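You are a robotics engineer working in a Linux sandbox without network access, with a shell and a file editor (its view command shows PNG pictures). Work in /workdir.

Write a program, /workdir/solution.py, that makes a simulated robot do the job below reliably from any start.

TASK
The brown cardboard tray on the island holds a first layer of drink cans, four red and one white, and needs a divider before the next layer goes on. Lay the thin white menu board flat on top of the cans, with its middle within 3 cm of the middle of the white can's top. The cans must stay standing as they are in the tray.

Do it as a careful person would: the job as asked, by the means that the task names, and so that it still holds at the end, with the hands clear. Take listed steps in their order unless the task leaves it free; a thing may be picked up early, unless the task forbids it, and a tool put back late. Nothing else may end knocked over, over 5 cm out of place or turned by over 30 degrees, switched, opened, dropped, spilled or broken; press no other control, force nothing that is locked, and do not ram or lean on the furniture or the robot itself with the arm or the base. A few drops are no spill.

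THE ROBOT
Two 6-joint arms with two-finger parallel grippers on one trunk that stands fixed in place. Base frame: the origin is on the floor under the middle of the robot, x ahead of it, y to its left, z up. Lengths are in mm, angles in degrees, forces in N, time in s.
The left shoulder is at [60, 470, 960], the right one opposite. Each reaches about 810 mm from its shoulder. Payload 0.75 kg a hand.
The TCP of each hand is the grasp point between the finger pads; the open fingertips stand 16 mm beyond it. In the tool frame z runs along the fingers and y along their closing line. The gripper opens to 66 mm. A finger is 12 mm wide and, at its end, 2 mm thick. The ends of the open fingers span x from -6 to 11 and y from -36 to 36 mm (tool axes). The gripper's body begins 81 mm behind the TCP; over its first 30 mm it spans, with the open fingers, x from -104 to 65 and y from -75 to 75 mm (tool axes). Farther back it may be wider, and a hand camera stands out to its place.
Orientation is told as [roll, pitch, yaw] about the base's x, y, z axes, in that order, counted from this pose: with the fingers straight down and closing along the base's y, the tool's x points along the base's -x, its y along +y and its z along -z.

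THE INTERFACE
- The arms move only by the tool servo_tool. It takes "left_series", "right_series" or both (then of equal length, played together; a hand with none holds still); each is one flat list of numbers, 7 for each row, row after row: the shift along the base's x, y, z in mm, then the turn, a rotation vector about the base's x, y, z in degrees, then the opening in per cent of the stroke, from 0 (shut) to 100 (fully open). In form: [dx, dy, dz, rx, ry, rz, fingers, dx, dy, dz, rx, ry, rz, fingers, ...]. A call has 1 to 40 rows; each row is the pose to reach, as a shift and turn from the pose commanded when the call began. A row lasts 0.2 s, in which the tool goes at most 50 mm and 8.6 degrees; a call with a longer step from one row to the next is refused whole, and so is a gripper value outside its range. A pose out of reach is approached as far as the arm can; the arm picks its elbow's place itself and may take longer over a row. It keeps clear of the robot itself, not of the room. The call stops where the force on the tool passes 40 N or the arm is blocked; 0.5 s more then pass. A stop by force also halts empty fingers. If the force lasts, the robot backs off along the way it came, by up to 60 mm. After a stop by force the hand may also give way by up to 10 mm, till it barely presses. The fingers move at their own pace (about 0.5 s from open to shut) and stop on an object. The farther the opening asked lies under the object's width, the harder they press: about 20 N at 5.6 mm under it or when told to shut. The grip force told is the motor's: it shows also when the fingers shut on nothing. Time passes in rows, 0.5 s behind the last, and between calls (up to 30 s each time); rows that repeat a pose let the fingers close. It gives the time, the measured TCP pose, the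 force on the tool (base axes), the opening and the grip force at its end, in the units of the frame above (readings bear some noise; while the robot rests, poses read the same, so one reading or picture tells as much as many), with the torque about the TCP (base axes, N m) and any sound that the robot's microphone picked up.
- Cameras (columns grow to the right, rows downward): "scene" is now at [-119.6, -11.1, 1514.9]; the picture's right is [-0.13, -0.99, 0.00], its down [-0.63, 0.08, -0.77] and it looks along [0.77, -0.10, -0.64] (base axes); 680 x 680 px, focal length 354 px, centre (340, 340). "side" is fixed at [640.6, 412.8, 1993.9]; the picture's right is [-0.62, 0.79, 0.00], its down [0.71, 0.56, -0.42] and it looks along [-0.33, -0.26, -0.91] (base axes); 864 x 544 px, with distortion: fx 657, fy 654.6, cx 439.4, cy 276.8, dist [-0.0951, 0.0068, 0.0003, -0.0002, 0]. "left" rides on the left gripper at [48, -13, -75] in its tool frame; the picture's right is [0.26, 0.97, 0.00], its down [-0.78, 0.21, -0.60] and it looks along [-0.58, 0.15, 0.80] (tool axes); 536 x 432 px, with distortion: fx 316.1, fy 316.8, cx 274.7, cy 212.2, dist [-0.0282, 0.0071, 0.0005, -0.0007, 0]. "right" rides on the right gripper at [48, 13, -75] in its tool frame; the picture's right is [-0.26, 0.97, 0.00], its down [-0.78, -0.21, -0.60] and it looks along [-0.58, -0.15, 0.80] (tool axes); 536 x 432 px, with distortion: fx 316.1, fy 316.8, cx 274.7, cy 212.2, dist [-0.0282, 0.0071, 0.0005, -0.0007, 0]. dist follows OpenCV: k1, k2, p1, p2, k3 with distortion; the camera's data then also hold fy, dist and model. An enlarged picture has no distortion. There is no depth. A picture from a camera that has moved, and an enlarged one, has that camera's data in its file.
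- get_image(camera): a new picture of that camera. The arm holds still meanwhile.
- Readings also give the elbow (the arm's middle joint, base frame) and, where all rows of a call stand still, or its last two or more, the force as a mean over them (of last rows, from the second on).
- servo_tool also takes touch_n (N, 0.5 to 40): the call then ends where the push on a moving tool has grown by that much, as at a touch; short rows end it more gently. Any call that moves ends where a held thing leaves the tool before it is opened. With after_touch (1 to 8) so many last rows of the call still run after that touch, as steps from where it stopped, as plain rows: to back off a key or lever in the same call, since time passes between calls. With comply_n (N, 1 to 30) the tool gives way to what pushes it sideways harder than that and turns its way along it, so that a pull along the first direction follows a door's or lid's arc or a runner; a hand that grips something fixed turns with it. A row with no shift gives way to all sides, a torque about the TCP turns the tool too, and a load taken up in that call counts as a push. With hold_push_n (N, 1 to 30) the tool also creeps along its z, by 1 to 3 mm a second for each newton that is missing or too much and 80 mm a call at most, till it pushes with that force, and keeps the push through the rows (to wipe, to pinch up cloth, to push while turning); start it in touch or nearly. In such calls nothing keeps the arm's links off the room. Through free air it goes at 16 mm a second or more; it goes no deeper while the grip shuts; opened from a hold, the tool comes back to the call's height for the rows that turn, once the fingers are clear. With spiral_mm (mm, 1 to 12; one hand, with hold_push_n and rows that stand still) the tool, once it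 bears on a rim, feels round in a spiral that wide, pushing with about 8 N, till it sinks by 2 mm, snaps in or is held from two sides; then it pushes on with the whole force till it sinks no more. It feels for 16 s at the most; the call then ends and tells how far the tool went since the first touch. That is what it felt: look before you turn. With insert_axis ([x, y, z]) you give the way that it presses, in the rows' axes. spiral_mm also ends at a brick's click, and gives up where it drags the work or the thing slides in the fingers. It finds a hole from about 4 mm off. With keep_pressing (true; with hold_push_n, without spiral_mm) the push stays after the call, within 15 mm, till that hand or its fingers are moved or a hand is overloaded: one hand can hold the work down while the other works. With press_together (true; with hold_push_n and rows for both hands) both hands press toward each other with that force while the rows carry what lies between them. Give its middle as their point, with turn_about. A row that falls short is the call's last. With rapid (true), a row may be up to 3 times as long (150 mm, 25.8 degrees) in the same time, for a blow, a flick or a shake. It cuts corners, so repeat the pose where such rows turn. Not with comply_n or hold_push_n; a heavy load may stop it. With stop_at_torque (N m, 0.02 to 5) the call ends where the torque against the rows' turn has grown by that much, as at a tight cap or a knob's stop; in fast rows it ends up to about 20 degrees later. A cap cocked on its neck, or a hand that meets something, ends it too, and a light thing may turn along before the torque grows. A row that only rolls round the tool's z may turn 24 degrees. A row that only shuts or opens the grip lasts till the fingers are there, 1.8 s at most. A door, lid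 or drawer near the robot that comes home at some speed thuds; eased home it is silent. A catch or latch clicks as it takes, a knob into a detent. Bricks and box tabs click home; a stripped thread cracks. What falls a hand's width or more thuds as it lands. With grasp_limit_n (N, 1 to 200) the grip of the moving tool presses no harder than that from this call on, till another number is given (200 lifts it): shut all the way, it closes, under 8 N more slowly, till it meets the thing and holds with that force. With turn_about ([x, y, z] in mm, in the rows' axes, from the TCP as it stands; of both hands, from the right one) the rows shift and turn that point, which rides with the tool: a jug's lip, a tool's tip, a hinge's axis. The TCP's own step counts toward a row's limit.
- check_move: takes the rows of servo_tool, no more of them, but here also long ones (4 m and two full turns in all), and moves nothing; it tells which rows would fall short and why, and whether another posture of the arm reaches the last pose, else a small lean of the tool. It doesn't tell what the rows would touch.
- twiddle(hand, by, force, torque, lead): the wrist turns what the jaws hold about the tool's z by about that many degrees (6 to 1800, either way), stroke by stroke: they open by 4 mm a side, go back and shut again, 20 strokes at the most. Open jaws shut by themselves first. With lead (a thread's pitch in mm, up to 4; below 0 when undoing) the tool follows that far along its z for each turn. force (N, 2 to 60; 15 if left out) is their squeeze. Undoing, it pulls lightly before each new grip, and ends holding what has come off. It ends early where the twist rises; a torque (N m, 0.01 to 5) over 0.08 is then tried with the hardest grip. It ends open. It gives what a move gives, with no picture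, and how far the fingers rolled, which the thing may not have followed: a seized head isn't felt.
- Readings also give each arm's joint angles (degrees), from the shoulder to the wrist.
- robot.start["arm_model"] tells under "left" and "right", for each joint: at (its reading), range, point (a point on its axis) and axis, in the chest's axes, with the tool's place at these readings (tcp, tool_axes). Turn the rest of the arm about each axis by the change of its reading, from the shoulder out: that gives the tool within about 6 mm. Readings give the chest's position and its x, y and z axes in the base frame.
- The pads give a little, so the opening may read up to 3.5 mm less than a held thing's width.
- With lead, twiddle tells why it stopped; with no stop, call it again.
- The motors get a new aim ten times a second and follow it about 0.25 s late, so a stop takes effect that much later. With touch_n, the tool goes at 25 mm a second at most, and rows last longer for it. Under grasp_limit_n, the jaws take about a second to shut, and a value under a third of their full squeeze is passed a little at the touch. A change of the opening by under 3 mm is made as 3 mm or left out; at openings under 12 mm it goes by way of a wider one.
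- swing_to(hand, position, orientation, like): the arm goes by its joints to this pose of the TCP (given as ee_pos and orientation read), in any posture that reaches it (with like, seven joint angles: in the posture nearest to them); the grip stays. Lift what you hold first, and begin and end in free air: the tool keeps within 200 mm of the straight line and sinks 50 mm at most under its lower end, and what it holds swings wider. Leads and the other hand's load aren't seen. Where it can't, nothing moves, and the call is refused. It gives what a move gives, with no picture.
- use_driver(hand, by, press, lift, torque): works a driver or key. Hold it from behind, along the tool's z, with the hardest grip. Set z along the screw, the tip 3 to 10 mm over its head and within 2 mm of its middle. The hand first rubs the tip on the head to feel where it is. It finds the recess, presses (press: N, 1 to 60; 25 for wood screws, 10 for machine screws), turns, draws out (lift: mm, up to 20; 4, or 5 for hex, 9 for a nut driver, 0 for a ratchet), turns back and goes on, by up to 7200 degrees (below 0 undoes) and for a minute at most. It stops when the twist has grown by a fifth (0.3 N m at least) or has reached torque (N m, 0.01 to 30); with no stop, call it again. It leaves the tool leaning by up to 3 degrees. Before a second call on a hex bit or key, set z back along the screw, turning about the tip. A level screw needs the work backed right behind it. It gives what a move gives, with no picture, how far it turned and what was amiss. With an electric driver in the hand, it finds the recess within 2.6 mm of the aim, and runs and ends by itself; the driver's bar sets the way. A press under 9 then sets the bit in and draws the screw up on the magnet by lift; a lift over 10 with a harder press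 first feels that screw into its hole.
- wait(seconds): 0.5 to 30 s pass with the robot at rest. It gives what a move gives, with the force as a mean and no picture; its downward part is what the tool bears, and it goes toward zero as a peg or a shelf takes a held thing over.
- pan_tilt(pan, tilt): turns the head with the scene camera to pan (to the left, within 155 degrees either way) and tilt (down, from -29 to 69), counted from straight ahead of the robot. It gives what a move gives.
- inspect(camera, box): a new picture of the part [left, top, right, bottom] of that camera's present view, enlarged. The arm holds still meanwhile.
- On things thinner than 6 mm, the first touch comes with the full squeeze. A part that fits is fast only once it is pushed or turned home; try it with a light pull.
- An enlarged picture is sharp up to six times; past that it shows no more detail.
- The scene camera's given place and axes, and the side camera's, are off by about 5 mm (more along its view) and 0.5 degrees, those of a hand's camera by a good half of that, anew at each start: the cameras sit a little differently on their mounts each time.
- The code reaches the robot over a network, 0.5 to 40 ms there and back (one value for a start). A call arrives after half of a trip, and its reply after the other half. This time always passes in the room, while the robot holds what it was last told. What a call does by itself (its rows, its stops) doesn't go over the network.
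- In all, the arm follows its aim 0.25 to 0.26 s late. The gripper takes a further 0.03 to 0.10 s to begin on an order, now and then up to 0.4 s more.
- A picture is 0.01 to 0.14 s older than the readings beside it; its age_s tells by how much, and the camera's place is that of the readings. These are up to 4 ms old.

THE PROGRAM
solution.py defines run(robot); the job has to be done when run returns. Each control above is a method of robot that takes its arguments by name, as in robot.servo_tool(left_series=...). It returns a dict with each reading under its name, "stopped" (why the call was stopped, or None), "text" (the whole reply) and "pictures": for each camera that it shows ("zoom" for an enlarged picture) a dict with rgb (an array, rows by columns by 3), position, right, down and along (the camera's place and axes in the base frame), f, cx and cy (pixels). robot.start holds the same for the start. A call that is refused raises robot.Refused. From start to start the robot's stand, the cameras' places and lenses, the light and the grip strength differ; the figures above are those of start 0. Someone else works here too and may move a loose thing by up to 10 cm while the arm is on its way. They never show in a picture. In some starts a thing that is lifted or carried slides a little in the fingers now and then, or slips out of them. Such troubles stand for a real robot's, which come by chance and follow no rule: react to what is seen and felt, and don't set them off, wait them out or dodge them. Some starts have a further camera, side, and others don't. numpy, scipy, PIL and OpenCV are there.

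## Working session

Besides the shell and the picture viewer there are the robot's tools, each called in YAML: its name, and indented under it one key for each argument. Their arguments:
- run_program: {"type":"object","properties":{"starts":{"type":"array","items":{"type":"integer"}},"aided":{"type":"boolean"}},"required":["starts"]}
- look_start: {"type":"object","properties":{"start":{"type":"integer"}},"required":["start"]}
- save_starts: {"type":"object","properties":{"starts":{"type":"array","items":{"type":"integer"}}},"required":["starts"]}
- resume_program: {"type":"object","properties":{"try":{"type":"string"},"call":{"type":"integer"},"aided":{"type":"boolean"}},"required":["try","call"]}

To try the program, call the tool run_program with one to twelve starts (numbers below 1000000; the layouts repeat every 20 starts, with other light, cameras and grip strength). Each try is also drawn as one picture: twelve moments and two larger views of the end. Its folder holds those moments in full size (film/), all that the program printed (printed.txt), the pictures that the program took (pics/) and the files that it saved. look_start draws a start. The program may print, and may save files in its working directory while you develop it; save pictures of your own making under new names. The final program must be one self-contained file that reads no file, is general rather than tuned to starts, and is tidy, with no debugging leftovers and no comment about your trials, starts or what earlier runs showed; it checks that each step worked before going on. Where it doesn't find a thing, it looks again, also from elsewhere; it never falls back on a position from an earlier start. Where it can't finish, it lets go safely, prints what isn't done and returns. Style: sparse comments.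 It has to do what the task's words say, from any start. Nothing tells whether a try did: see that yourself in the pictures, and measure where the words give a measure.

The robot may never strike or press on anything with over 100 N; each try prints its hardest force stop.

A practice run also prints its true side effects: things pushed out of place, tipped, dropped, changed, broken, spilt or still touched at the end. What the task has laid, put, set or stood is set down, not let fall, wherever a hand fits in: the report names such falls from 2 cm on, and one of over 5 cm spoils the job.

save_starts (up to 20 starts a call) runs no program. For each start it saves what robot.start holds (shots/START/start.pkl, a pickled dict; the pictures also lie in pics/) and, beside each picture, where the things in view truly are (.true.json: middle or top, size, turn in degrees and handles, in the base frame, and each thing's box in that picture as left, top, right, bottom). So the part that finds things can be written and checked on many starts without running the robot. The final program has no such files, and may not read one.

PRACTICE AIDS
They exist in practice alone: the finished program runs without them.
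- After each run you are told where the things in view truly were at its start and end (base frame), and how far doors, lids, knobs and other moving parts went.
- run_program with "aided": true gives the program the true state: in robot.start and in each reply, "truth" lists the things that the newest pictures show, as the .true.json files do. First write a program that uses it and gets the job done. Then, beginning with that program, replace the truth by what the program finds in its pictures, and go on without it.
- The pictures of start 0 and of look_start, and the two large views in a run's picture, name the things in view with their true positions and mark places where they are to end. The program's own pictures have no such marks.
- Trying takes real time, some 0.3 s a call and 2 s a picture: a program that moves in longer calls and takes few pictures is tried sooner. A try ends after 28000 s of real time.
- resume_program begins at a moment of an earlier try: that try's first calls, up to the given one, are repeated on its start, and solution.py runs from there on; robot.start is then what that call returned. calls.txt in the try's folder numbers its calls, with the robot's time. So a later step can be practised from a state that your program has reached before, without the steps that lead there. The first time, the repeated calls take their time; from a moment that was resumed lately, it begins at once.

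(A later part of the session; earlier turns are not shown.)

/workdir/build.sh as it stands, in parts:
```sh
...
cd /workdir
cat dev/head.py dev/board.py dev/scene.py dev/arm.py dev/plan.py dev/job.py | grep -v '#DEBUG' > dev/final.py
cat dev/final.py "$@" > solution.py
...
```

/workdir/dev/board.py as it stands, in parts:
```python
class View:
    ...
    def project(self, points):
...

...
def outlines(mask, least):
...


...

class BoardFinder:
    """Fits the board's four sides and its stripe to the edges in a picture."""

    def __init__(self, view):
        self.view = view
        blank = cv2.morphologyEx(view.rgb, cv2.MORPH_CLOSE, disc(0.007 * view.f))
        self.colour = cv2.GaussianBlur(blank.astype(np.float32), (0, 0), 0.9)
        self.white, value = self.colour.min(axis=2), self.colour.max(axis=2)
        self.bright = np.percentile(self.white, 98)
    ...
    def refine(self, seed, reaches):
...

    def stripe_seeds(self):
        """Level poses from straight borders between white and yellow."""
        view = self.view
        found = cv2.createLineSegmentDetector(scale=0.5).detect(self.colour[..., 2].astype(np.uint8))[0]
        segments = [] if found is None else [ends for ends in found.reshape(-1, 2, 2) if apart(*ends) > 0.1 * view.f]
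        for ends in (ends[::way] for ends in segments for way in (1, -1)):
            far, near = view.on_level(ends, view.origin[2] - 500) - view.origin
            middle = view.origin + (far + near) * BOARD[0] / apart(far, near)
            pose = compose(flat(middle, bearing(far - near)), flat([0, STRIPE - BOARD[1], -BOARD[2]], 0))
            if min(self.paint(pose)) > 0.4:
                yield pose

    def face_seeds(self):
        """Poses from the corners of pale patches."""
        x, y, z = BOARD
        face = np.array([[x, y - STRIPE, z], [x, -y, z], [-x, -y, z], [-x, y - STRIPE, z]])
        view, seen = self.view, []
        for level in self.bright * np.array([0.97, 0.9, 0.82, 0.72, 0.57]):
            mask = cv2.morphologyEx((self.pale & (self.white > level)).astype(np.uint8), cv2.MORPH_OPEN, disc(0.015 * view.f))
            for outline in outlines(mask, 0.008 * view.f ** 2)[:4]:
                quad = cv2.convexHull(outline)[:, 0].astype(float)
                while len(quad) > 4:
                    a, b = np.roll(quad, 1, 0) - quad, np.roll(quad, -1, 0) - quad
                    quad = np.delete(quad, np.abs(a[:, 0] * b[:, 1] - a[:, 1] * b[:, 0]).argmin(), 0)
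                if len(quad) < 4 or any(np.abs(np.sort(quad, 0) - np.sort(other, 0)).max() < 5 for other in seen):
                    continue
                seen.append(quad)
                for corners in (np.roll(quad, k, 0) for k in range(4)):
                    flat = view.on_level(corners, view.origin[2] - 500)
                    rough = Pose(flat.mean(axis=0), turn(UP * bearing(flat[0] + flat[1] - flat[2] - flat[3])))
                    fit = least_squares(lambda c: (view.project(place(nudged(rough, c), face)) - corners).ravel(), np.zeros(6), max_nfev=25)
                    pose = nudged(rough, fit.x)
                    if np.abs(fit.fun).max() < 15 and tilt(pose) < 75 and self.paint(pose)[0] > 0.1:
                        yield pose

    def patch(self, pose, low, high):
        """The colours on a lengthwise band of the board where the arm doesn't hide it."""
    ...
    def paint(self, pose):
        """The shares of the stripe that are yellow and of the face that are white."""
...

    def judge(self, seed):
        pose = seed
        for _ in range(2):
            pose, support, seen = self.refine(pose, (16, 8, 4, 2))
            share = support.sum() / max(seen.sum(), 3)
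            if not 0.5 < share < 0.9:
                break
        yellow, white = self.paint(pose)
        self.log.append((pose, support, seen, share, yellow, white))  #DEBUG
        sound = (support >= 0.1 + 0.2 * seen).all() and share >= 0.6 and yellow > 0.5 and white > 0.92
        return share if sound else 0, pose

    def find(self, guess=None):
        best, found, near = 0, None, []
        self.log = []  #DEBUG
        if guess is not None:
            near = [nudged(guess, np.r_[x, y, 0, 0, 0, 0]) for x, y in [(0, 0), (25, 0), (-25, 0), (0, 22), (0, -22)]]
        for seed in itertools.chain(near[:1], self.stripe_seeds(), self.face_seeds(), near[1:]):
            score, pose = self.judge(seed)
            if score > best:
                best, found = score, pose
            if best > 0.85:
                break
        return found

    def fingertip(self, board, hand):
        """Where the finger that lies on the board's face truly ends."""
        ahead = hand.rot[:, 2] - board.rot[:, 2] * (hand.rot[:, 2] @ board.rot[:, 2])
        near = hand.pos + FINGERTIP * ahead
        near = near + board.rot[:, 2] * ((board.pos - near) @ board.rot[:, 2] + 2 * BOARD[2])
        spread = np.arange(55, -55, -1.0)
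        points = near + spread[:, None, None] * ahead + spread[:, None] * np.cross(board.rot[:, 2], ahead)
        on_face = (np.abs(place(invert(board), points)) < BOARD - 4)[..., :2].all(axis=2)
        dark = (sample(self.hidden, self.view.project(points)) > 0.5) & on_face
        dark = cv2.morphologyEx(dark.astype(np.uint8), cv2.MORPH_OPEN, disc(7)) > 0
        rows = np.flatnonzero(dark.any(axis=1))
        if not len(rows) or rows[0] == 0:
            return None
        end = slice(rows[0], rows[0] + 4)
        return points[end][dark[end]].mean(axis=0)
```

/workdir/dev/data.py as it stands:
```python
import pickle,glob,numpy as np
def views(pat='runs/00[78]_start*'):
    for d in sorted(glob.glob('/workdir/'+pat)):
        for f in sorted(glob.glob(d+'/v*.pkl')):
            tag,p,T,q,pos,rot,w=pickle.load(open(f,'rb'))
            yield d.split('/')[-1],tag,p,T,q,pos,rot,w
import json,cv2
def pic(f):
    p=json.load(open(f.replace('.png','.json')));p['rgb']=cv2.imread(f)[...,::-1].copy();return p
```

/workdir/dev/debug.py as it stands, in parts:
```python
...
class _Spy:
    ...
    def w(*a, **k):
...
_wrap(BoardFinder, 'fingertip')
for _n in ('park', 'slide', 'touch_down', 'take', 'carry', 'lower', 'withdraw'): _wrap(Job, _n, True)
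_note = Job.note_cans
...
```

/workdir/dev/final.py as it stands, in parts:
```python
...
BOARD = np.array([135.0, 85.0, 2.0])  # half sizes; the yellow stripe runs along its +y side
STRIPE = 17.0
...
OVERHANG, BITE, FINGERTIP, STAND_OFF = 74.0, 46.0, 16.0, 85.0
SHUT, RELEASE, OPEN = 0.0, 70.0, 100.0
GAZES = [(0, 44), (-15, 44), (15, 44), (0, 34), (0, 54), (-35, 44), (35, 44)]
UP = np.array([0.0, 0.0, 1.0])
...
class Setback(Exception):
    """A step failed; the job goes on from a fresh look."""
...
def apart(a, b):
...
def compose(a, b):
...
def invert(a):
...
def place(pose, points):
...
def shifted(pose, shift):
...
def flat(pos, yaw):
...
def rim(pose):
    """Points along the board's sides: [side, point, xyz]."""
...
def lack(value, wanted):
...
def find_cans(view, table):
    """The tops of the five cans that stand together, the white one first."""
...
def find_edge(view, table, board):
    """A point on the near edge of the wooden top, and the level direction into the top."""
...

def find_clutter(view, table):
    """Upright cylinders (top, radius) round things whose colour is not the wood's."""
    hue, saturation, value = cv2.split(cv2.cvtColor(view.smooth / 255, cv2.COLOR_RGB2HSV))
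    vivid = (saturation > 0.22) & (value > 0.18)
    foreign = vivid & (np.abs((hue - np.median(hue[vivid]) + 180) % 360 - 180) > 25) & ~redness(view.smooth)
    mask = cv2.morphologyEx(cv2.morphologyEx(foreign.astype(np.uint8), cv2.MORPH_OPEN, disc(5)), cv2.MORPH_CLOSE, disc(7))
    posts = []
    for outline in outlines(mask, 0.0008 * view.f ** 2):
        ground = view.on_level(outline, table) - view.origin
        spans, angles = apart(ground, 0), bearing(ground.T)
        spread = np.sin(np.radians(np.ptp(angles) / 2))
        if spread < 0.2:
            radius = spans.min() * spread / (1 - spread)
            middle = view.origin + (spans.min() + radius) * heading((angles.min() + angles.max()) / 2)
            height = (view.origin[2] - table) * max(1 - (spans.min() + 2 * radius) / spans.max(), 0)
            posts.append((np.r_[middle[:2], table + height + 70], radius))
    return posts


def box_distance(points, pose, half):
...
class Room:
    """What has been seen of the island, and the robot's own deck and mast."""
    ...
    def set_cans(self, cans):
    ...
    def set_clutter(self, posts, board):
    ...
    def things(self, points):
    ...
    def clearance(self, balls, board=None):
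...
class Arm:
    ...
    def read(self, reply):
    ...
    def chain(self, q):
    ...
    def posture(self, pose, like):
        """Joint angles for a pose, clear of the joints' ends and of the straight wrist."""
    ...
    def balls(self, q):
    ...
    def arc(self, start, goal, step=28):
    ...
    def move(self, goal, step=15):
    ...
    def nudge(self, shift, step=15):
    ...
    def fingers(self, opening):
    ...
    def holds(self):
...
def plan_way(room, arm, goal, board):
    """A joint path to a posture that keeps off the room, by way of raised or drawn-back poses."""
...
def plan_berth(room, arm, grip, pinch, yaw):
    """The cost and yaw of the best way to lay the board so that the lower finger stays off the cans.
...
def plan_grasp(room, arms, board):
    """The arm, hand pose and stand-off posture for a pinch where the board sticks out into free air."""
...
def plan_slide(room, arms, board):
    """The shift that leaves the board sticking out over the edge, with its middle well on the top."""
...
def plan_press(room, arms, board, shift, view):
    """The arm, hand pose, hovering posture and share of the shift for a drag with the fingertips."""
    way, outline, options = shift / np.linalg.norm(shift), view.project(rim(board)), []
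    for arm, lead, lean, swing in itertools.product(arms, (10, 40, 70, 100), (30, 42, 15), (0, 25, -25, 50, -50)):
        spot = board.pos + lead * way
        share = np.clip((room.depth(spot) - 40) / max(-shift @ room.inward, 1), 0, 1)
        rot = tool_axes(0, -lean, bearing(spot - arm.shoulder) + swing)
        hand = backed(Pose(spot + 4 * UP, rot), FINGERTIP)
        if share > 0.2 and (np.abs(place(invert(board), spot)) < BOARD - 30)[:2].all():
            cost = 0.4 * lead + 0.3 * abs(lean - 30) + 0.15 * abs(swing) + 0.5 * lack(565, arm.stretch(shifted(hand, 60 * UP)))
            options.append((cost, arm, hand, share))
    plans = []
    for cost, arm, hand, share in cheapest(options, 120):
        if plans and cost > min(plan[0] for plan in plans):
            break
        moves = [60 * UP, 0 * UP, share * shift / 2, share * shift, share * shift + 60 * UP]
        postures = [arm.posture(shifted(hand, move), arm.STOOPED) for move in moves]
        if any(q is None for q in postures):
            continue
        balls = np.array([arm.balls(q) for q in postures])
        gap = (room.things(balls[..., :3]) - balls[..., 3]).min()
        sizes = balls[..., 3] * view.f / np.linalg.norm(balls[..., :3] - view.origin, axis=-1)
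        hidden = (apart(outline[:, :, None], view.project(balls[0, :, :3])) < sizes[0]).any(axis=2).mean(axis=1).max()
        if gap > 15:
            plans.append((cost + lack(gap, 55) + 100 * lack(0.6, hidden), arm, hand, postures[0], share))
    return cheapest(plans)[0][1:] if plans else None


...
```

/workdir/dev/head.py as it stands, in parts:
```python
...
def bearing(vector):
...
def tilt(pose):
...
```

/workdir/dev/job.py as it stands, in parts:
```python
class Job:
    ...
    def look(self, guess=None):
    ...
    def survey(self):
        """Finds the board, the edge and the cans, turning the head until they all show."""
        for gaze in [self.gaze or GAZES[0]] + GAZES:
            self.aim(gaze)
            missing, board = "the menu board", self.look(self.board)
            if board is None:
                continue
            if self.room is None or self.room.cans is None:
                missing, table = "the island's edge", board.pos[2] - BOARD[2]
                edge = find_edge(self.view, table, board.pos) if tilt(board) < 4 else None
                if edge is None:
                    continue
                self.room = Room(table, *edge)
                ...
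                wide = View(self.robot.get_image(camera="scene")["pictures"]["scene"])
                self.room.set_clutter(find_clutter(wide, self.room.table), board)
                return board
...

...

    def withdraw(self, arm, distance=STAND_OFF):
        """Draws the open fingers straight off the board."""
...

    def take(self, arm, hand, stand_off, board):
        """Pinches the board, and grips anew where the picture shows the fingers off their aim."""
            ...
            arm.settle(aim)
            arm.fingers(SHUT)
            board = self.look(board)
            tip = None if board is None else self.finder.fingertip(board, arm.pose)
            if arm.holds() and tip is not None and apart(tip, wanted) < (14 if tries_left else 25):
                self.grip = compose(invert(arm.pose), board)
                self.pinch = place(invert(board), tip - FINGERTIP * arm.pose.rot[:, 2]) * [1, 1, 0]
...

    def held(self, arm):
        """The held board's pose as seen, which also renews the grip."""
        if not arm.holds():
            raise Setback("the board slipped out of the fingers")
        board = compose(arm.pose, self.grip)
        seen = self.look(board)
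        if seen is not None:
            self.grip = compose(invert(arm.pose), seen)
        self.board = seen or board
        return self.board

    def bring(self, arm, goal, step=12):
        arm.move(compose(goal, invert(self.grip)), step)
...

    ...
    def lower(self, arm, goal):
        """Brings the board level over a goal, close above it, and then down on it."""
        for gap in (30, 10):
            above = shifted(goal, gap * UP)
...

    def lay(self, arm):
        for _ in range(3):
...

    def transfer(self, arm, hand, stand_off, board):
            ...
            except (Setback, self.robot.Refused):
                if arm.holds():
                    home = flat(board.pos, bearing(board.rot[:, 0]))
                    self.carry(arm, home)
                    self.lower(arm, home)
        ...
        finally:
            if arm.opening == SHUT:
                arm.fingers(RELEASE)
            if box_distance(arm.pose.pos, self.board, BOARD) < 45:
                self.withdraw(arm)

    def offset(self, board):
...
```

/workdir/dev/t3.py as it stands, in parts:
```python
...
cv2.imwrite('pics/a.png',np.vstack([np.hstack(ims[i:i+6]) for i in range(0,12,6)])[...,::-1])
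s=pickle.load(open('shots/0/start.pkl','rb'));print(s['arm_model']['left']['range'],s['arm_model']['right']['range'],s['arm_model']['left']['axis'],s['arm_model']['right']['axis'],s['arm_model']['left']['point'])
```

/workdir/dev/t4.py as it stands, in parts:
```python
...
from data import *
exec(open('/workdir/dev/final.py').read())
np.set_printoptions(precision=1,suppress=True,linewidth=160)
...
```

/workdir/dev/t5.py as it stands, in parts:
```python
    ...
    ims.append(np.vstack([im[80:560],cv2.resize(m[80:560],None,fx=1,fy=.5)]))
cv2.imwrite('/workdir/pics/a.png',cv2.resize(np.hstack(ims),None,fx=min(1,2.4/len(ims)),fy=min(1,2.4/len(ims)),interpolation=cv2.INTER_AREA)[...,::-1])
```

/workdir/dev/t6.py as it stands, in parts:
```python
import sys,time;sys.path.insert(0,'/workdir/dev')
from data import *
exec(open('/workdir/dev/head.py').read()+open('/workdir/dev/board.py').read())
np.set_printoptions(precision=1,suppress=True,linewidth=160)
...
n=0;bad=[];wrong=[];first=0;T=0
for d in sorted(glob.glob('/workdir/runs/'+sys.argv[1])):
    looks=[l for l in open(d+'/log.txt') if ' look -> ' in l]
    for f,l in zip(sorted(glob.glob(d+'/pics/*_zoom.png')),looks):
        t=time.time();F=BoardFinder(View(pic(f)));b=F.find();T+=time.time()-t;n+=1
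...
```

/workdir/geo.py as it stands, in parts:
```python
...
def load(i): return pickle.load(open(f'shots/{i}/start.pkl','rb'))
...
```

```bash
cd /workdir && cat > dev/t7.py <<'E'
import sys,time;sys.path.insert(0,'/workdir/dev')
from data import *
exec(open('/workdir/dev/head.py').read()+open('/workdir/dev/board.py').read())
np.set_printoptions(precision=1,suppress=True,linewidth=160)
for f in sys.argv[1:]:
    p=pic('/workdir/runs/'+f.replace('/','/pics/')+'_zoom.png');v=View(p);F=BoardFinder(v);F.log=[]
    print(f,v.f)
    for name in('stripe_seeds','face_seeds'):
        for s in getattr(F,name)():
            sc,b=F.judge(s);l=F.log[-1];print('  ',name,s.pos,round(bearing(s.rot[:,0])),np.array(F.paint(s)),'->',b.pos,round(tilt(b)),l[1]*10,np.array(l[3:])*10)
E
python3 dev/t7.py 011_start20463/005 010_start11/005 010_start14/043 011_start77784/018 | cut -c1-170
```

```text
011_start20463/005 770.2
   stripe_seeds [462.4 138.4 919.4] 0 [1. 1.] -> [452.2 133.6 930.6] 0 [10. 10. 10. 10. 10.] [10. 10. 10.]
   stripe_seeds [1464.3 -231.2  805.3] -90 [1. 1.] -> [1453.3 -231.4  809.7] 5 [10.  10.   0.6  0.  10. ] [ 6.1  1.7 10. ]
   stripe_seeds [ 525.7 -107.8 1173.5] -180 [0.6 0.8] -> [ 504.3 -103.9 1181.2] 1 [0.6 8.9 5.  8.6 0. ] [4.7 4.7 8.2]
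   face_seeds [475.4 137.9 902.8] 1 [0.9 1. ] -> [508.7 138.4 870.4] 6 [10.  10.  10.   0.   3.3] [ 6.7  0.8 10. ]
   face_seeds [ 723.5 -187.4 1021.1] 25 [0.3 1. ] -> [ 670.6 -185.5 1047.3] 41 [10.   1.9  8.3  0.3  1.7] [4.4 2.6 9.9]
   face_seeds [ 733.5 -200.2 1016.1] -155 [0.3 1. ] -> [ 689.6 -200.5 1035.9] 45 [ 3.1 10.   1.7  0.   8.3] [4.6 2.9 9.9]
   face_seeds [475.1 139.6 903.3] 1 [0.9 1. ] -> [509.3 138.5 869.7] 6 [10.  10.  10.   0.   3.6] [ 6.7  0.6 10. ]
   face_seeds [1090.3 -199.3  384. ] 111 [0.4 0.8] -> [ 962.1 -196.6  491.2] 69 [3.6 9.4 1.7 0.8 5.6] [4.3 3.4 7.4]
010_start11/005 770.0
   stripe_seeds [ 273.9 -273.  1098.6] 0 [0.6 1. ] -> [ 223.9 -244.  1160.8] 8 [ 0.  10.   0.   9.7  6.9] [ 5.3  5.9 10. ]
   stripe_seeds [464.4 146.8 909.8] 0 [1. 1.] -> [456.8 142.7 917.9] 1 [10. 10. 10. 10. 10.] [10. 10. 10.]
   stripe_seeds [ 554.6 -107.2 1152.1] -180 [0.5 0.9] -> [ 527.2  -96.9 1172.3] 3 [1.1 9.2 1.7 9.7 0. ] [4.5 9.2 8.5]
   stripe_seeds [1479.8 -215.8  781. ] -90 [1. 1.] -> [1466.1 -217.9  788.5] 7 [10.   9.4  0.   0.  10. ] [ 5.9  2.4 10. ]
   stripe_seeds [1057.4  122.9  165.5] -178 [0.9 0.5] -> [1073.   125.6  109. ] 8 [4.4 0.  0.  4.2 3.1] [2.3 9.6 4.9]
   stripe_seeds [1900.8  566.6  661.3] 89 [0.5 0.7] -> [2110.3  614.1  582. ] 2 [0.6 2.2 8.9 0.  6.7] [5.  1.6 8. ]
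   stripe_seeds [983.6 -24.5 518.6] 1 [1.  0.4] -> [1114.4  -37.8  388. ] 14 [ 4.2  3.6  3.1  0.  10. ] [4.2 4.7 4.6]
   stripe_seeds [982.1 111.5 518.6] -179 [0.5 0.6] -> [1212.4  128.7  278.2] 7 [ 0.8  8.1  0.3  0.  10. ] [3.8 6.  5.8]
   stripe_seeds [1340.4 -560.7  659.1] 91 [1. 1.] -> [1447.1 -588.2  579.5] 4 [0.  2.2 9.2 0.  0. ] [ 2.8  2.6 10. ]
   face_seeds [398.8 132.5 977.1] -132 [0.2 1. ] -> [ 352.8  120.6 1016.5] 63 [9.2 0.8 0.6 0.6 1.4] [2.5 3.1 9.5]
   face_seeds [499.2 156.9 872.9] 2 [1. 1.] -> [456.8 142.7 917.9] 1 [10. 10. 10. 10. 10.] [10. 10. 10.]
   face_seeds [499.9 140.  871.7] -178 [0.2 1. ] -> [511.6 148.4 858.6] 6 [10.  10.   3.6  0.  10. ] [6.7 0.  9.8]
   face_seeds [485.2 150.1 884.5] 2 [0.9 1. ] -> [456.8 142.7 917.9] 1 [10. 10. 10. 10. 10.] [10. 10. 10.]
   face_seeds [485.7 133.1 884.7] -178 [0.1 1. ] -> [511.6 148.4 858.6] 6 [10.  10.   3.6  0.  10. ] [6.7 0.  9.8]
   face_seeds [1211.6 -246.4  863.1] -42 [0.8 1. ] -> [1692.2 -335.7  639.6] 41 [10.   2.5  0.   0.  10. ] [ 4.5  0.  10. ]
   face_seeds [1346.1 -278.8  792.9] -170 [0.5 1. ] -> [1298.1 -267.3  801.3] 14 [ 1.7 10.   1.4  0.  10. ] [ 4.6  0.  10. ]
   face_seeds [493.7 153.9 874.4] 1 [0.9 1. ] -> [456.8 142.7 917.9] 1 [10. 10. 10. 10. 10.] [10. 10. 10.]
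   face_seeds [493.9 136.9 874.4] -179 [0.2 1. ] -> [511.7 148.4 858.5] 6 [10.  10.   3.3  0.  10. ] [6.7 0.  9.8]
   face_seeds [462.  143.7 911.9] 1 [1. 1.] -> [456.8 142.7 917.9] 1 [10. 10. 10. 10. 10.] [10. 10. 10.]
   face_seeds [ 927.4 -156.1  554.1] -30 [0.3 0.8] -> [ 939.3 -159.3  538.2] 14 [3.6 3.9 4.2 0.8 1.7] [3.  1.7 6.9]
   face_seeds [ 919.  -170.8  555.8] 150 [0.1 0.8] -> [ 956.2 -175.2  517. ] 22 [5.  3.6 2.2 1.1 4.4] [3.5 1.9 6.9]
010_start14/043 774.3
   stripe_seeds [ 311.8 -292.4 1077.5] -1 [0.6 1. ] -> [ 369.  -320.6 1015.7] 10 [ 0.  10.   0.  10.   6.9] [ 5.4  5.9 10. ]
   stripe_seeds [ 449.5 -144.  1070.3] -180 [1. 1.] -> [ 436.  -138.3 1083. ] 1 [ 5.8 10.  10.  10.   9.2] [ 9.8  9.7 10. ]
   stripe_seeds [ 448.8 -121.6 1073.5] 0 [1. 1.] -> [ 434.2 -120.6 1084.7] 1 [10.   5.8 10.  10.   9.7] [ 9.8 10.  10. ]
   stripe_seeds [1498.9 -247.9  782.7] -91 [1.  0.9] -> [1459.2 -244.6  795.8] 3 [10.   6.7  0.8  0.  10. ] [5.5 2.  9.3]
   stripe_seeds [ 576.9 -122.7 1147.6] 179 [0.9 0.9] -> [ 766.1 -148.5 1068.3] 1 [ 1.1 10.   5.3  0.  10. ] [5.3 0.  9.1]
   stripe_seeds [1172.8  399.1 1028.6] 90 [0.4 0.7] -> [1119.9  416.3  978.2] 55 [0.6 4.7 1.4 2.5 7.8] [4.2 0.  2. ]
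   stripe_seeds [1883.6  520.4  684.6] 89 [0.4 0.6] -> [1814.9  512.7  714.5] 3 [0.3 6.1 9.7 5.8 0. ] [5.7 3.9 6. ]
   face_seeds [ 621.7 -171.   969. ] -59 [0.1 1. ] -> [ 626.1 -178.7  960.2] 40 [10.   0.8  0.8  0.  10. ] [ 4.3  0.4 10. ]
   face_seeds [ 518.  -131.8 1044.6] -2 [0.9 1. ] -> [ 462.9 -121.3 1079.9] 6 [10.   0.8  2.2 10.  10. ] [ 6.6 10.  10. ]
   face_seeds [ 517.4 -148.7 1045.1] 178 [0.6 1. ] -> [ 523.2 -144.7 1034.3] 3 [ 1.9 10.  10.   0.  10. ] [ 6.4  0.  10. ]
   face_seeds [ 452.  -125.9 1075.6] -2 [0.9 1. ] -> [ 434.3 -120.6 1084.6] 1 [10.   5.8 10.  10.  10. ] [ 9.9 10.  10. ]
   face_seeds [ 451.4 -142.9 1075. ] 178 [1. 1.] -> [ 436.  -138.3 1083. ] 1 [ 5.8 10.  10.  10.   9.2] [ 9.8  9.7 10. ]
011_start77784/018 772.0
   stripe_seeds [1949.7  107.   -28.6] -90 [0.7 0.9] -> [1996.2  101.1  -37.7] 23 [10.   5.   3.6 10.  10. ] [ 7.7  9.5 10. ]
   stripe_seeds [1037.3  199.6  411. ] 0 [1. 1.] -> [521.5  80.4 892.2] 25 [ 1.9  9.7  0.8  8.6 10. ] [ 7.2 10.   9.9]
   stripe_seeds [ 658.2 -463.9  872.7] 0 [0.8 1. ] -> [ 896.2 -494.6  690.6] 67 [2.2 0.  1.4 8.1 8.6] [4.1 0.  4.3]
   stripe_seeds [ 473.  -116.4 1211.2] 180 [1. 1.] -> [ 442.  -111.7 1219.2] 2 [ 2.8 10.   2.5  8.6  0. ] [4.9 9.4 9.2]
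   stripe_seeds [1064.9 -181.3  999.6] -90 [1. 1.] -> [1058.2 -178.6 1002.5] 5 [10.   6.1  1.1  0.   9.7] [5.4 3.  9.6]
   stripe_seeds [ 694.   427.7 1029.1] 180 [0.6 0.8] -> [1231.6  582.   694.1] 62 [4.7 5.8 4.2 9.2 9.4] [6.8 0.  0. ]
   stripe_seeds [669.   13.9 818.8] -180 [0.7 0.7] -> [774.9   9.  725.4] 20 [6.9 8.3 1.1 1.1 3.1] [4.5 9.1 6.8]
   stripe_seeds [2040.  -964.5  195.5] -88 [1. 1.] -> [1773.9 -870.5  343.1] 6 [ 0.3  0.   0.   0.  10. ] [ 2.1 10.  10. ]
   face_seeds [1508.9 -332.6  787.7] -69 [0.4 1. ] -> [1654.6 -372.9  724.6] 25 [10.   0.6  0.6  0.  10. ] [ 4.2  0.  10. ]
   face_seeds [1004.7 -219.9 1009.4] -2 [0.1 1. ] -> [ 902.  -192.9 1059.8] 9 [10.   0.3 10.   0.   2.2] [ 4.5  2.2 10. ]
   face_seeds [1003.9 -236.8 1007.3] 178 [0.1 1. ] -> [1173.8 -268.8  939.5] 5 [ 0.3 10.   1.7  0.  10. ] [ 4.4  0.  10. ]
   face_seeds [545.2  43.6 933.9] -149 [0.4 1. ] -> [499.2  45.5 965.7] 75 [9.7 0.6 0.8 0.8 2.2] [3.4 4.1 9.7]
   face_seeds [534.   44.3 921.2] 31 [0.2 1. ] -> [550.2  79.6 919.8] 68 [ 1.1 10.   5.3  0.3  1.1] [4.3 0.8 9.4]
   face_seeds [886.4  50.  628.6] 178 [0.3 1. ] -> [890.4  48.3 614.1] 62 [ 1.9 10.   0.   0.  10. ] [4.8 0.2 9.9]
   face_seeds [635.1  49.8 848.9] 174 [0.3 0.9] -> [760.7  68.8 737.6] 18 [10.   7.8  0.6  0.  10. ] [ 6.6  0.  10. ]
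   face_seeds [666.5  51.9 821.9] 175 [0.3 1. ] -> [760.6  68.8 737.7] 18 [10.   7.8  0.6  0.  10. ] [ 6.6  0.  10. ]
```

```bash
cd /workdir && python3 - <<'E'
s=open('dev/board.py').read()
i=s.index("    def judge(self");j=s.index("    def fingertip(")
s=s[:i]+'''    def judge(self, seed):
        """The fit from a seed, with the share of its visible outline that the picture bears out."""
        pose = seed
        for _ in range(2):
            pose, support, seen = self.refine(pose, (16, 8, 4, 2))
            share = support.sum() / max(seen.sum(), 3)
            if not 0.5 < share < 0.9:
                break
        yellow, white = self.paint(pose)
        self.log.append((pose, support, seen, share, yellow, white))  #DEBUG
        sound = (support >= 0.1 + 0.2 * seen).all() and share >= 0.6 and yellow > 0.5 and white > 0.92
        return share if sound and within_reach(pose) else 0, pose

    def find(self, guess=None):
        best, found = 0, None
        self.log = []  #DEBUG
        near = [] if guess is None else [shifted(guess, [x, y, 0]) for x, y in [(0, 0), (25, 0), (-25, 0), (0, 22), (0, -22)]]
        for seed in filter(within_reach, itertools.chain(near[:1], self.stripe_seeds(), self.face_seeds(), near[1:])):
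            score, pose = self.judge(seed)
            if score > best:
                best, found = score, pose
            if best > 0.85:
                break
        if found is None:
            return None
        # cardboard beside the plain side can pass for the stripe
        score, twin = self.judge(compose(found, flat([0, -STRIPE, 0], 180)))
        return max([found, twin] if score else [found], key=self.yellowness)

    def yellowness(self, pose):
        _, green, blue = self.patch(pose, BOARD[1] - STRIPE, BOARD[1]).T
        return np.median(green - blue)

'''+s[j:]
s=s.replace('''class BoardFinder:''','''def within_reach(pose):
    return 700 < pose.pos[2] < 1300 and apart(pose.pos, 0) < 1000


class BoardFinder:''')
open('dev/board.py','w').write(s)

s=open('dev/plan.py').read()
s=s.replace("view.project(balls[0, :, :3])) < sizes[0])","view.project(balls[1, :, :3])) < sizes[1])").replace("100 * lack(0.6, hidden)","100 * lack(0.5, hidden)")
open('dev/plan.py','w').write(s)

s=open('dev/head.py').read()
s=s.replace("0.0, 70.0, 100.0","0.0, 82.0, 100.0")
open('dev/head.py','w').write(s)

s=open('dev/job.py').read()
i=s.index("    def withdraw(self");j=s.index("    def take(self")
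s=s[:i]+'''    def let_go(self, arm):
        """Opens the fingers and draws them straight off the board, at the height at which they held it."""
        start, normal = arm.pose, self.board.rot[:, 2]
        if arm.opening == SHUT:
            arm.fingers(RELEASE)
        if box_distance(start.pos, self.board, BOARD) < 45:
            ahead = start.rot[:, 2] - normal * (start.rot[:, 2] @ normal)
            for back in (0, 15, 35, 60, STAND_OFF):
                if np.linalg.norm(start.pos - back * ahead - arm.pose.pos) > 5:
                    arm.move(shifted(start, -back * ahead), step=8)

'''+s[j:]
s=s.replace('''            if arm.opening == SHUT:
                arm.fingers(RELEASE)
            if box_distance(arm.pose.pos, self.board, BOARD) < 45:
                self.withdraw(arm)
''','''            self.let_go(arm)
''')
i=s.index("    def held(self");j=s.index("    def bring(self")
s=s[:i]+'''    def held(self, arm):
        """The held board's pose as seen, which also renews the grip."""
        expected = self.board = compose(arm.pose, self.grip)
        board = self.look(expected) or expected
        if not arm.holds() or np.linalg.norm(place(board, self.pinch) - place(expected, self.pinch)) > 50:
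            raise Setback("the board slipped out of the fingers")
        self.grip = compose(invert(arm.pose), board)
        return board

'''+s[j:]
i=s.index("        for gap in (30, 10):");j=s.index("    def lay(self")
s=s[:i]+'''        for gap in (32, 14):
            above = shifted(goal, gap * UP)
            for _ in range(4):
                board = self.bring(arm, above, step=6)
                if apart(board.pos, above.pos) < 6 and abs(board.pos[2] - above.pos[2]) < gap / 2 and tilt(board) < 1.2:
                    break
        if apart(board.pos, goal.pos) > 20 or tilt(board) > 5:
            raise Setback("the board cannot be held level over its place")
        stalls = 0
        for _ in range(10):
            height = arm.pose.pos[2]
            arm.nudge(-4.5 * UP, step=2.5)
            stalls = stalls + 1 if arm.pose.pos[2] > height - 2 else 0
            gap = self.held(arm).pos[2] - goal.pos[2]
            if gap < 1 or stalls and gap < 9 or stalls == 2:
                return
        raise Setback("the board does not come down")

'''+s[j:]
s=s.replace('''                if arm.holds():
                    home = flat(board.pos, bearing(board.rot[:, 0]))
''','''                arm.fingers(SHUT)
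                if arm.holds():
                    self.held(arm)
                    home = flat(board.pos, bearing(board.rot[:, 0]))
''')
open('dev/job.py','w').write(s)
s=open('dev/debug.py').read().replace("'withdraw'","'let_go'");open('dev/debug.py','w').write(s)
E
./build.sh dev/debug.py; python3 dev/t6.py '010_*' & python3 dev/t6.py '011_*'; wait
cat > dev/t8.py <<'E'
import sys,time,pickle;sys.path.insert(0,'/workdir/dev')
from data import *
exec(open('/workdir/dev/final.py').read())
np.set_printoptions(precision=0,suppress=True,linewidth=160)
ims=[]
for d in sorted(glob.glob('/workdir/runs/01[01]_*')):
    fz=sorted(glob.glob(d+'/pics/*_zoom.png'))[0];fw=sorted(glob.glob(d+'/pics/*_scene.png'))[1]
    v=View(pic(fz));b=BoardFinder(v).find();tb=b.pos[2]-2
    room=Room(tb,*find_edge(v,tb,b.pos));room.set_cans(find_cans(v,tb));w=View(pic(fw));room.set_clutter(find_clutter(w,tb),b)
    print(d[19:],[np.r_[t-b.pos,r].astype(int).tolist() for t,r in room.clutter if apart(t,b.pos)<420])
E
python3 dev/t8.py
```

```text
998 solution.py
92 first 0 t 0.3499667437180229 none 17 11/009 11/017 12/018 13/018 13/038 14/009 14/018 14/021 15/008 15/041 9/009 9/019 9/022 9/049 9/051 9/053 9/055 
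wrong []
230 first 0 t 0.2945516586303711 none 25 1041/018 120/009 120/016 120/024 16/009 16/036 17/018 17/021 18/008 18/016 18/019 19/008 19/019 20463/010 20463/020 20463/023 20463/025 20463/039 5302/009 5302/045 654326/009 77784/009 77784/018 77784/021 900107/008 
wrong []
tart11 [[-98, 259, 205, 63]]
tart12 [[-98, 259, 204, 65]]
tart13 [[4, 375, 109, 57], [-98, 255, 68, 61]]
tart14 [[-95, 259, 137, 60], [77, 400, 83, 25]]
tart15 [[-3, 372, 111, 49]]
tart9 [[-95, 262, 201, 66]]
tart1041 [[-99, 258, 146, 67], [87, 396, 94, 28]]
tart120 [[-98, 257, 199, 69]]
tart16 [[-97, 256, 203, 65]]
tart17 [[4, 372, 108, 53]]
tart18 [[-101, 254, 136, 65], [67, 382, 81, 34]]
tart19 [[-98, 257, 136, 64], [68, 385, 85, 31]]
tart20463 [[-98, 258, 139, 63], [70, 395, 83, 29]]
tart310005 [[-101, 258, 204, 66]]
tart5302 [[-102, 257, 206, 63]]
tart654326 [[-98, 259, 205, 65]]
tart77784 [[73, 358, 104, 22]]
tart900107 [[-99, 257, 134, 63], [57, 382, 93, 28]]
```

```bash
cd /workdir && cat > dev/t9.py <<'E'
import sys,time,pickle;sys.path.insert(0,'/workdir/dev')
from data import *
exec(open('/workdir/dev/final.py').read())
np.set_printoptions(precision=0,suppress=True,linewidth=160)
ims=[]
for n in ['010_start15','011_start17','011_start77784','010_start14']:
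    d='/workdir/runs/'+n
    fz=sorted(glob.glob(d+'/pics/*_zoom.png'))[0];fw=sorted(glob.glob(d+'/pics/*_scene.png'))[1]
    v=View(pic(fz));F=BoardFinder(v);b=F.find();w=View(pic(fw))
    white=np.median(F.patch(b,-85,68),0)
    c=w.project(b.pos).astype(int);s=np.s_[c[1]-130:c[1]+70,c[0]-180:c[0]+120]
    bal=w.smooth/white*220
    h,sa,va=cv2.split(cv2.cvtColor((bal/255).astype(np.float32),cv2.COLOR_RGB2HSV))
    for name,pt in(('caddy',[-130,210,50]),('caddytop',[-130,230,110]),('bottle',[260,-130,30]),('wood',[200,100,0]),('glare',[400,-350,0])):
        x,y=w.project(b.pos+pt).astype(int);print(n,name,w.smooth[y,x],bal[y,x],int(h[y,x]),round(float(sa[y,x]),2),end=' | ')
    print(white)
    ims.append(np.vstack([w.rgb[s],cv2.cvtColor(np.dstack([h,np.clip(sa*4,0,1),np.ones_like(h)]),cv2.COLOR_HSV2RGB)[s]*255]).astype(np.uint8))
cv2.imwrite('/workdir/pics/a.png',np.hstack(ims)[...,::-1])
E
python3 dev/t9.py | sed 's/01[01]_start//g'
```

```text
15 caddy [191. 218. 226.] [166. 194. 208.] 199 0.2 | 15 caddytop [192. 219. 227.] [167. 196. 209.] 199 0.2 | 15 bottle [228. 216. 158.] [198. 193. 145.] 53 0.27 | 15 wood [183. 109.  61.] [160.  97.  56.] 24 0.65 | 15 glare [224. 199. 188.] [195. 178. 173.] 12 0.11 | [253. 246. 239.]
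17 caddy [148. 172. 182.] [156. 184. 195.] 196 0.2 | 17 caddytop [151. 175. 185.] [159. 187. 198.] 196 0.2 | 17 bottle [182. 173. 123.] [193. 185. 132.] 52 0.31 | 17 wood [155. 100.  69.] [164. 107.  74.] 22 0.55 | 17 glare [211. 208. 211.] [223. 223. 226.] 242 0.01 | [208. 205. 205.]
77784 caddy [170. 196. 201.] [148. 179. 190.] 196 0.22 | 77784 caddytop [170. 196. 201.] [148. 179. 190.] 195 0.22 | 77784 bottle [214. 196. 127.] [187. 179. 120.] 52 0.36 | 77784 wood [187. 111.  60.] [163. 102.  56.] 25 0.65 | 77784 glare [236. 222. 218.] [206. 203. 206.] 292 0.02 | [252. 241. 233.]
14 caddy [112. 136. 144.] [107. 136. 148.] 198 0.28 | 14 caddytop [112. 138. 146.] [108. 138. 151.] 198 0.29 | 14 bottle [184. 164. 103.] [176. 164. 106.] 49 0.4 | 14 wood [148.  80.  42.] [142.  80.  44.] 21 0.69 | 14 glare [193. 164. 153.] [184. 164. 158.] 13 0.14 | [230. 220. 213.]
```

View /workdir/pics/a.png

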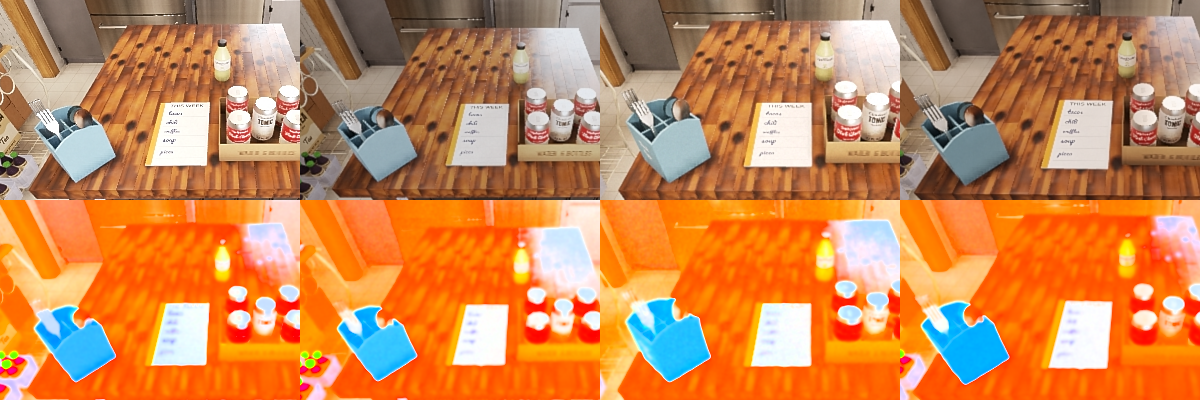

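```bash
cd /workdir && python3 - <<'E'
s=open('dev/scene.py').read()
i=s.index("def find_clutter");j=s.index("    mask = cv2.morphologyEx(cv2.morphologyEx(foreign")
s=s[:i]+'''def find_clutter(view, table, white):
    """Upright cylinders (top, radius) round things whose colour is not the wood's."""
    hue, saturation, value = cv2.split(cv2.cvtColor(view.smooth / white, cv2.COLOR_RGB2HSV))
    wood = np.median(hue[(saturation > 0.45) & (value > 0.3)])
    foreign = (saturation > 0.13) & (value > 0.2) & ((hue - wood - 21) % 360 < 240)
'''+s[j:]
s=s.replace("outlines(mask, 0.0008 * view.f ** 2)","outlines(mask, 0.0005 * view.f ** 2)")
open('dev/scene.py','w').write(s)
s=open('dev/board.py').read()
s=s.replace('''    def yellowness(self, pose):''','''    def tint(self, pose):
        return np.median(self.patch(pose, -BOARD[1], BOARD[1] - STRIPE), axis=0)

    def yellowness(self, pose):''')
open('dev/board.py','w').write(s)
s=open('dev/job.py').read()
s=s.replace("find_clutter(wide, self.room.table)","find_clutter(wide, self.room.table, self.finder.tint(board))")
open('dev/job.py','w').write(s)
E
./build.sh dev/debug.py; sed -i 's/b=BoardFinder(v).find()/F=BoardFinder(v);b=F.find()/; s/find_clutter(w,tb)/find_clutter(w,tb,F.tint(b))/' dev/t8.py; python3 dev/t8.py
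cat > dev/t10.py <<'E'
import sys,time,pickle;sys.path.insert(0,'/workdir/dev')
from data import *
exec(open('/workdir/dev/final.py').read())
np.set_printoptions(precision=0,suppress=True,linewidth=160)
class R: pass
rng=np.random.default_rng(int(sys.argv[1]))
for n in sys.argv[2:]:
    d='/workdir/runs/'+n
    rb=R();rb.start=pickle.load(open('shots/0/start.pkl','rb'));arms=[Arm(rb,s) for s in('left','right')]
    fz=sorted(glob.glob(d+'/pics/*_zoom.png'))[0];fw=sorted(glob.glob(d+'/pics/*_scene.png'))[1]
    v=View(pic(fz));F=BoardFinder(v);b0=F.find();tb=b0.pos[2]-2
    room=Room(tb,*find_edge(v,tb,b0.pos));room.set_cans(find_cans(v,tb));room.set_clutter(find_clutter(View(pic(fw)),tb,F.tint(b0)),b0)
    ok=0;T=time.time();N=0
    while N<30:
        dxy=rng.uniform(-100,100,2);yaw=rng.choice([0,rng.uniform(-40,40)])
        b=flat(b0.pos+[*dxy,0],yaw)
        if apart(dxy,0)>105 or room.things(rim(b)).min()<-2: continue
        N+=1;o=[]
        try:
            for k in range(5):
                for a in arms: a.q=Arm.PARKED
                g=plan_grasp(room,arms,b)
                if g:
                    a,h,q=g;a.opening=OPEN;plan_way(room,a,q,b);be=plan_berth(room,a,compose(invert(h),b),place(invert(b),h.pos),bearing(b.rot[:,0]))
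                    o.append('grasp %s berth %s'%(a.side,be and np.array(be)));good=be is not None and be[0]<25;break
                s=plan_slide(room,arms,b)
                if s is None: o.append('noslide');good=False;break
                p=plan_press(room,arms,b,s,v)
                if p is None: o.append('nopress %s'%s);good=False;break
                p[0].opening=SHUT;plan_way(room,p[0],p[2],b);o.append('%s %s %.1f'%(p[0].side,s,p[3]));b=shifted(b,p[3]*s);good=False
        except Setback as e: o.append(str(e));good=False
        ok+=good
        if not good: print('  ',dxy,round(yaw),o)
    print(n,ok,N,round(time.time()-T))
E
python3 dev/t10.py 1 011_start120 010_start9 > /tmp/a.txt & python3 dev/t10.py 2 010_start11 010_start12; wait; cat /tmp/a.txt
```

```text
1001 solution.py
tart11 [[-97, 259, 205, 67], [304, -127, 77, 21]]
tart12 [[-99, 258, 205, 67], [308, -131, 83, 22]]
tart13 [[-98, 259, 203, 68], [305, -130, 82, 24]]
tart14 [[-95, 260, 205, 66], [309, -126, 78, 14]]
tart15 [[-98, 259, 202, 67], [308, -127, 76, 21]]
tart9 [[-98, 260, 203, 69]]
tart1041 [[-99, 260, 203, 69], [313, -126, 84, 18]]
tart120 [[-97, 259, 199, 72], [304, -130, 81, 20]]
tart16 [[-97, 258, 202, 69], [297, -132, 80, 25]]
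tart17 [[-99, 258, 203, 66], [307, -129, 77, 22]]
tart18 [[-100, 257, 201, 69], [308, -129, 78, 21]]
tart19 [[-97, 258, 203, 68], [304, -127, 78, 24]]
tart20463 [[-99, 259, 204, 67]]
tart310005 [[-102, 258, 204, 68], [309, -127, 83, 21]]
tart5302 [[-101, 258, 205, 66], [309, -119, 82, 17]]
tart654326 [[-98, 259, 206, 67], [298, -128, 82, 22]]
tart77784 [[-96, 259, 199, 72], [308, -132, 82, 21]]
tart900107 [[-99, 258, 203, 68], [304, -129, 80, 22]]
   [-70. -13.] 14 ['left [-64.  20.   0.] 1.0', 'the left arm has no free way']
   [-15.  27.] 37 ['left [-110.    0.    0.] 1.0', 'the left arm has no free way']
   [ 2. 78.] 22 ['left [-130.  -30.    0.] 1.0', 'the left arm has no free way']
   [36. 70.] 12 ['left [-171.  -10.    0.] 1.0', 'the left arm has no free way']
   [66. -0.] 15 ['left [-198.   40.    0.] 1.0', 'the left arm has no free way']
   [-61.  10.] -17 ['left [-69.  30.   0.] 1.0', 'the left arm has no free way']
   [-51.  28.] -11 ['left [-85.   0.   0.] 1.0', 'the left arm has no free way']
   [25. 39.] 31 ['left [-151.  -10.    0.] 1.0', 'the left arm has no free way']
   [92. 42.] 19 ['left [-222.    0.    0.] 1.0', 'the left arm has no free way']
010_start11 21 30 37
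010_start12 30 30 33
011_start120 30 30 37
   [ 75. -16.] -33 ['noslide']
010_start9 29 30 34
```

```bash
cd /workdir && cat > dev/t11.py <<'E'
import sys,time,pickle;sys.path.insert(0,'/workdir/dev')
from data import *
exec(open('/workdir/dev/final.py').read())
np.set_printoptions(precision=0,suppress=True,linewidth=200)
class R: pass
d='/workdir/runs/010_start11'
rb=R();rb.start=pickle.load(open('shots/0/start.pkl','rb'));arms=[Arm(rb,s) for s in('left','right')]
fz=sorted(glob.glob(d+'/pics/*_zoom.png'))[0];fw=sorted(glob.glob(d+'/pics/*_scene.png'))[1]
v=View(pic(fz));F=BoardFinder(v);b0=F.find();tb=b0.pos[2]-2
room=Room(tb,*find_edge(v,tb,b0.pos));room.set_cans(find_cans(v,tb));room.set_clutter(find_clutter(View(pic(fw)),tb,F.tint(b0)),b0)
for dx,dy,yaw in[(-134,7,14),(-130,40,-17),(-135,60,12)]:
    b=flat(b0.pos+[dx,dy,0],yaw)
    for a in arms:a.q=Arm.PARKED
    a,h,q=plan_grasp(room,arms,b);print(a.side,h.pos,bearing(h.rot[:,2]),q)
    print(np.array([room.clearance(a.balls(x),b) for x in a.arc(a.q,q)]))
    for s in [(0, 0, 110), (0, 0, 200), (-70, 0, 110), (-170, 0, 130), (0, -130 * a.sign, 0)]:
        via=a.posture(shifted(a.chain(q)[0],s),q)
        print(s,via,None if via is None else np.array([room.clearance(a.balls(x),b) for x in a.arc(a.q,via)]).min())
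E
python3 dev/t11.py
```

```text
left [211. 169. 918.] -6.0 [116.  28. 131. -71.  97.  70.]
[ 45.  31.  18.   5.  -8. -21. -34. -46. -49. -41. -37. -45. -53. -51. -43. -34. -23. -11.   1.  14.  27.  32.  25.  16.   7.  -0.  -8. -15. -18.  -6.  -0.   8.  14.  20.  32.  28.]
(0, 0, 110) [116.   8. 130. -75. 103.  49.] -32.90510242637879
(0, 0, 200) [116.  -4. 123. -80. 107.  30.] -17.982858140389453
(-70, 0, 110) [127.  13. 122. -67. 111.  49.] -24.496293352575094
(-170, 0, 130) None None
(0, -130, 0) [108.  40. 102. -80.  98.  52.] -51.74350980437157
left [208. 195. 918.] -7.000000000000002 [119.  26. 137. -69.  97.  74.]
[ 45.  30.  16.   3. -11. -24. -37. -46. -41. -33. -39. -45. -46. -44. -33. -23. -13.  -3.   8.  20.  28.  21.  15.   8.   1.  -6. -11.  -7.  -0.   5.  12.  19.  28.  38.  34.  28.]
(0, 0, 110) [119.   4. 135. -73. 104.  51.] -25.835565732532586
(0, 0, 200) [119.  -9. 128. -79. 109.  31.] -13.134403714011114
(-70, 0, 110) [130.  10. 127. -64. 112.  52.] -22.17802283960591
(-170, 0, 130) None None
(0, -130, 0) [110.  36. 110. -79.  97.  57.] -55.99707826318571
left [213. 216. 918.] -7.999999999999998 [121.  24. 142. -67.  95.  77.]
[ 44.  29.  15.   1. -13. -27. -40. -44. -37. -29. -36. -43. -45. -39. -27. -16.  -7.   2.  13.  23.  24.  17.   9.   2.  -5. -12. -15.  -8.  -3.   5.  10.  15.  19.  26.  33.  28.]
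(0, 0, 110) [121.   0. 140. -72. 104.  53.] -21.534152929439045
(0, 0, 200) [121. -13. 133. -78. 110.  32.] -7.232679650617911
(-70, 0, 110) [133.   6. 132. -63. 112.  54.] -16.80836593982793
(-170, 0, 130) None None
(0, -130, 0) [111.  34. 116. -79.  96.  60.] -57.83280816202182
```

```bash
cd /workdir && cat >> dev/t11.py <<'E'
for q in ([-10,-16,80,0,112,0],[-10,-28,88,0,116,0],[0,-32,90,0,112,0],[0,-36,92,0,114,0],[0,-40,100,0,105,0]):
    p,piv,_=arms[0].chain(np.array(q,float));print(q,p.pos,piv[4],piv[2],p.rot[:,2]*10)
E
python3 dev/t11.py | tail -5
```

```text
[-10, -16, 80, 0, 112, 0] [ 314.  515. 1197.] [ 301.  512. 1396.] [  35.  465. 1265.] [  1.   0. -10.]
[-10, -28, 88, 0, 116, 0] [ 243.  502. 1204.] [ 229.  500. 1403.] [ -27.  455. 1253.] [  1.   0. -10.]
[0, -32, 90, 0, 112, 0] [ 241.  470. 1208.] [ 206.  470. 1405.] [ -48.  470. 1246.] [  2.  -0. -10.]
[0, -36, 92, 0, 114, 0] [ 215.  470. 1209.] [ 181.  470. 1405.] [ -68.  470. 1238.] [  2.  -0. -10.]
[0, -40, 100, 0, 105, 0] [ 224.  470. 1185.] [ 173.  470. 1378.] [ -87.  470. 1228.] [  3.  -0. -10.]
```

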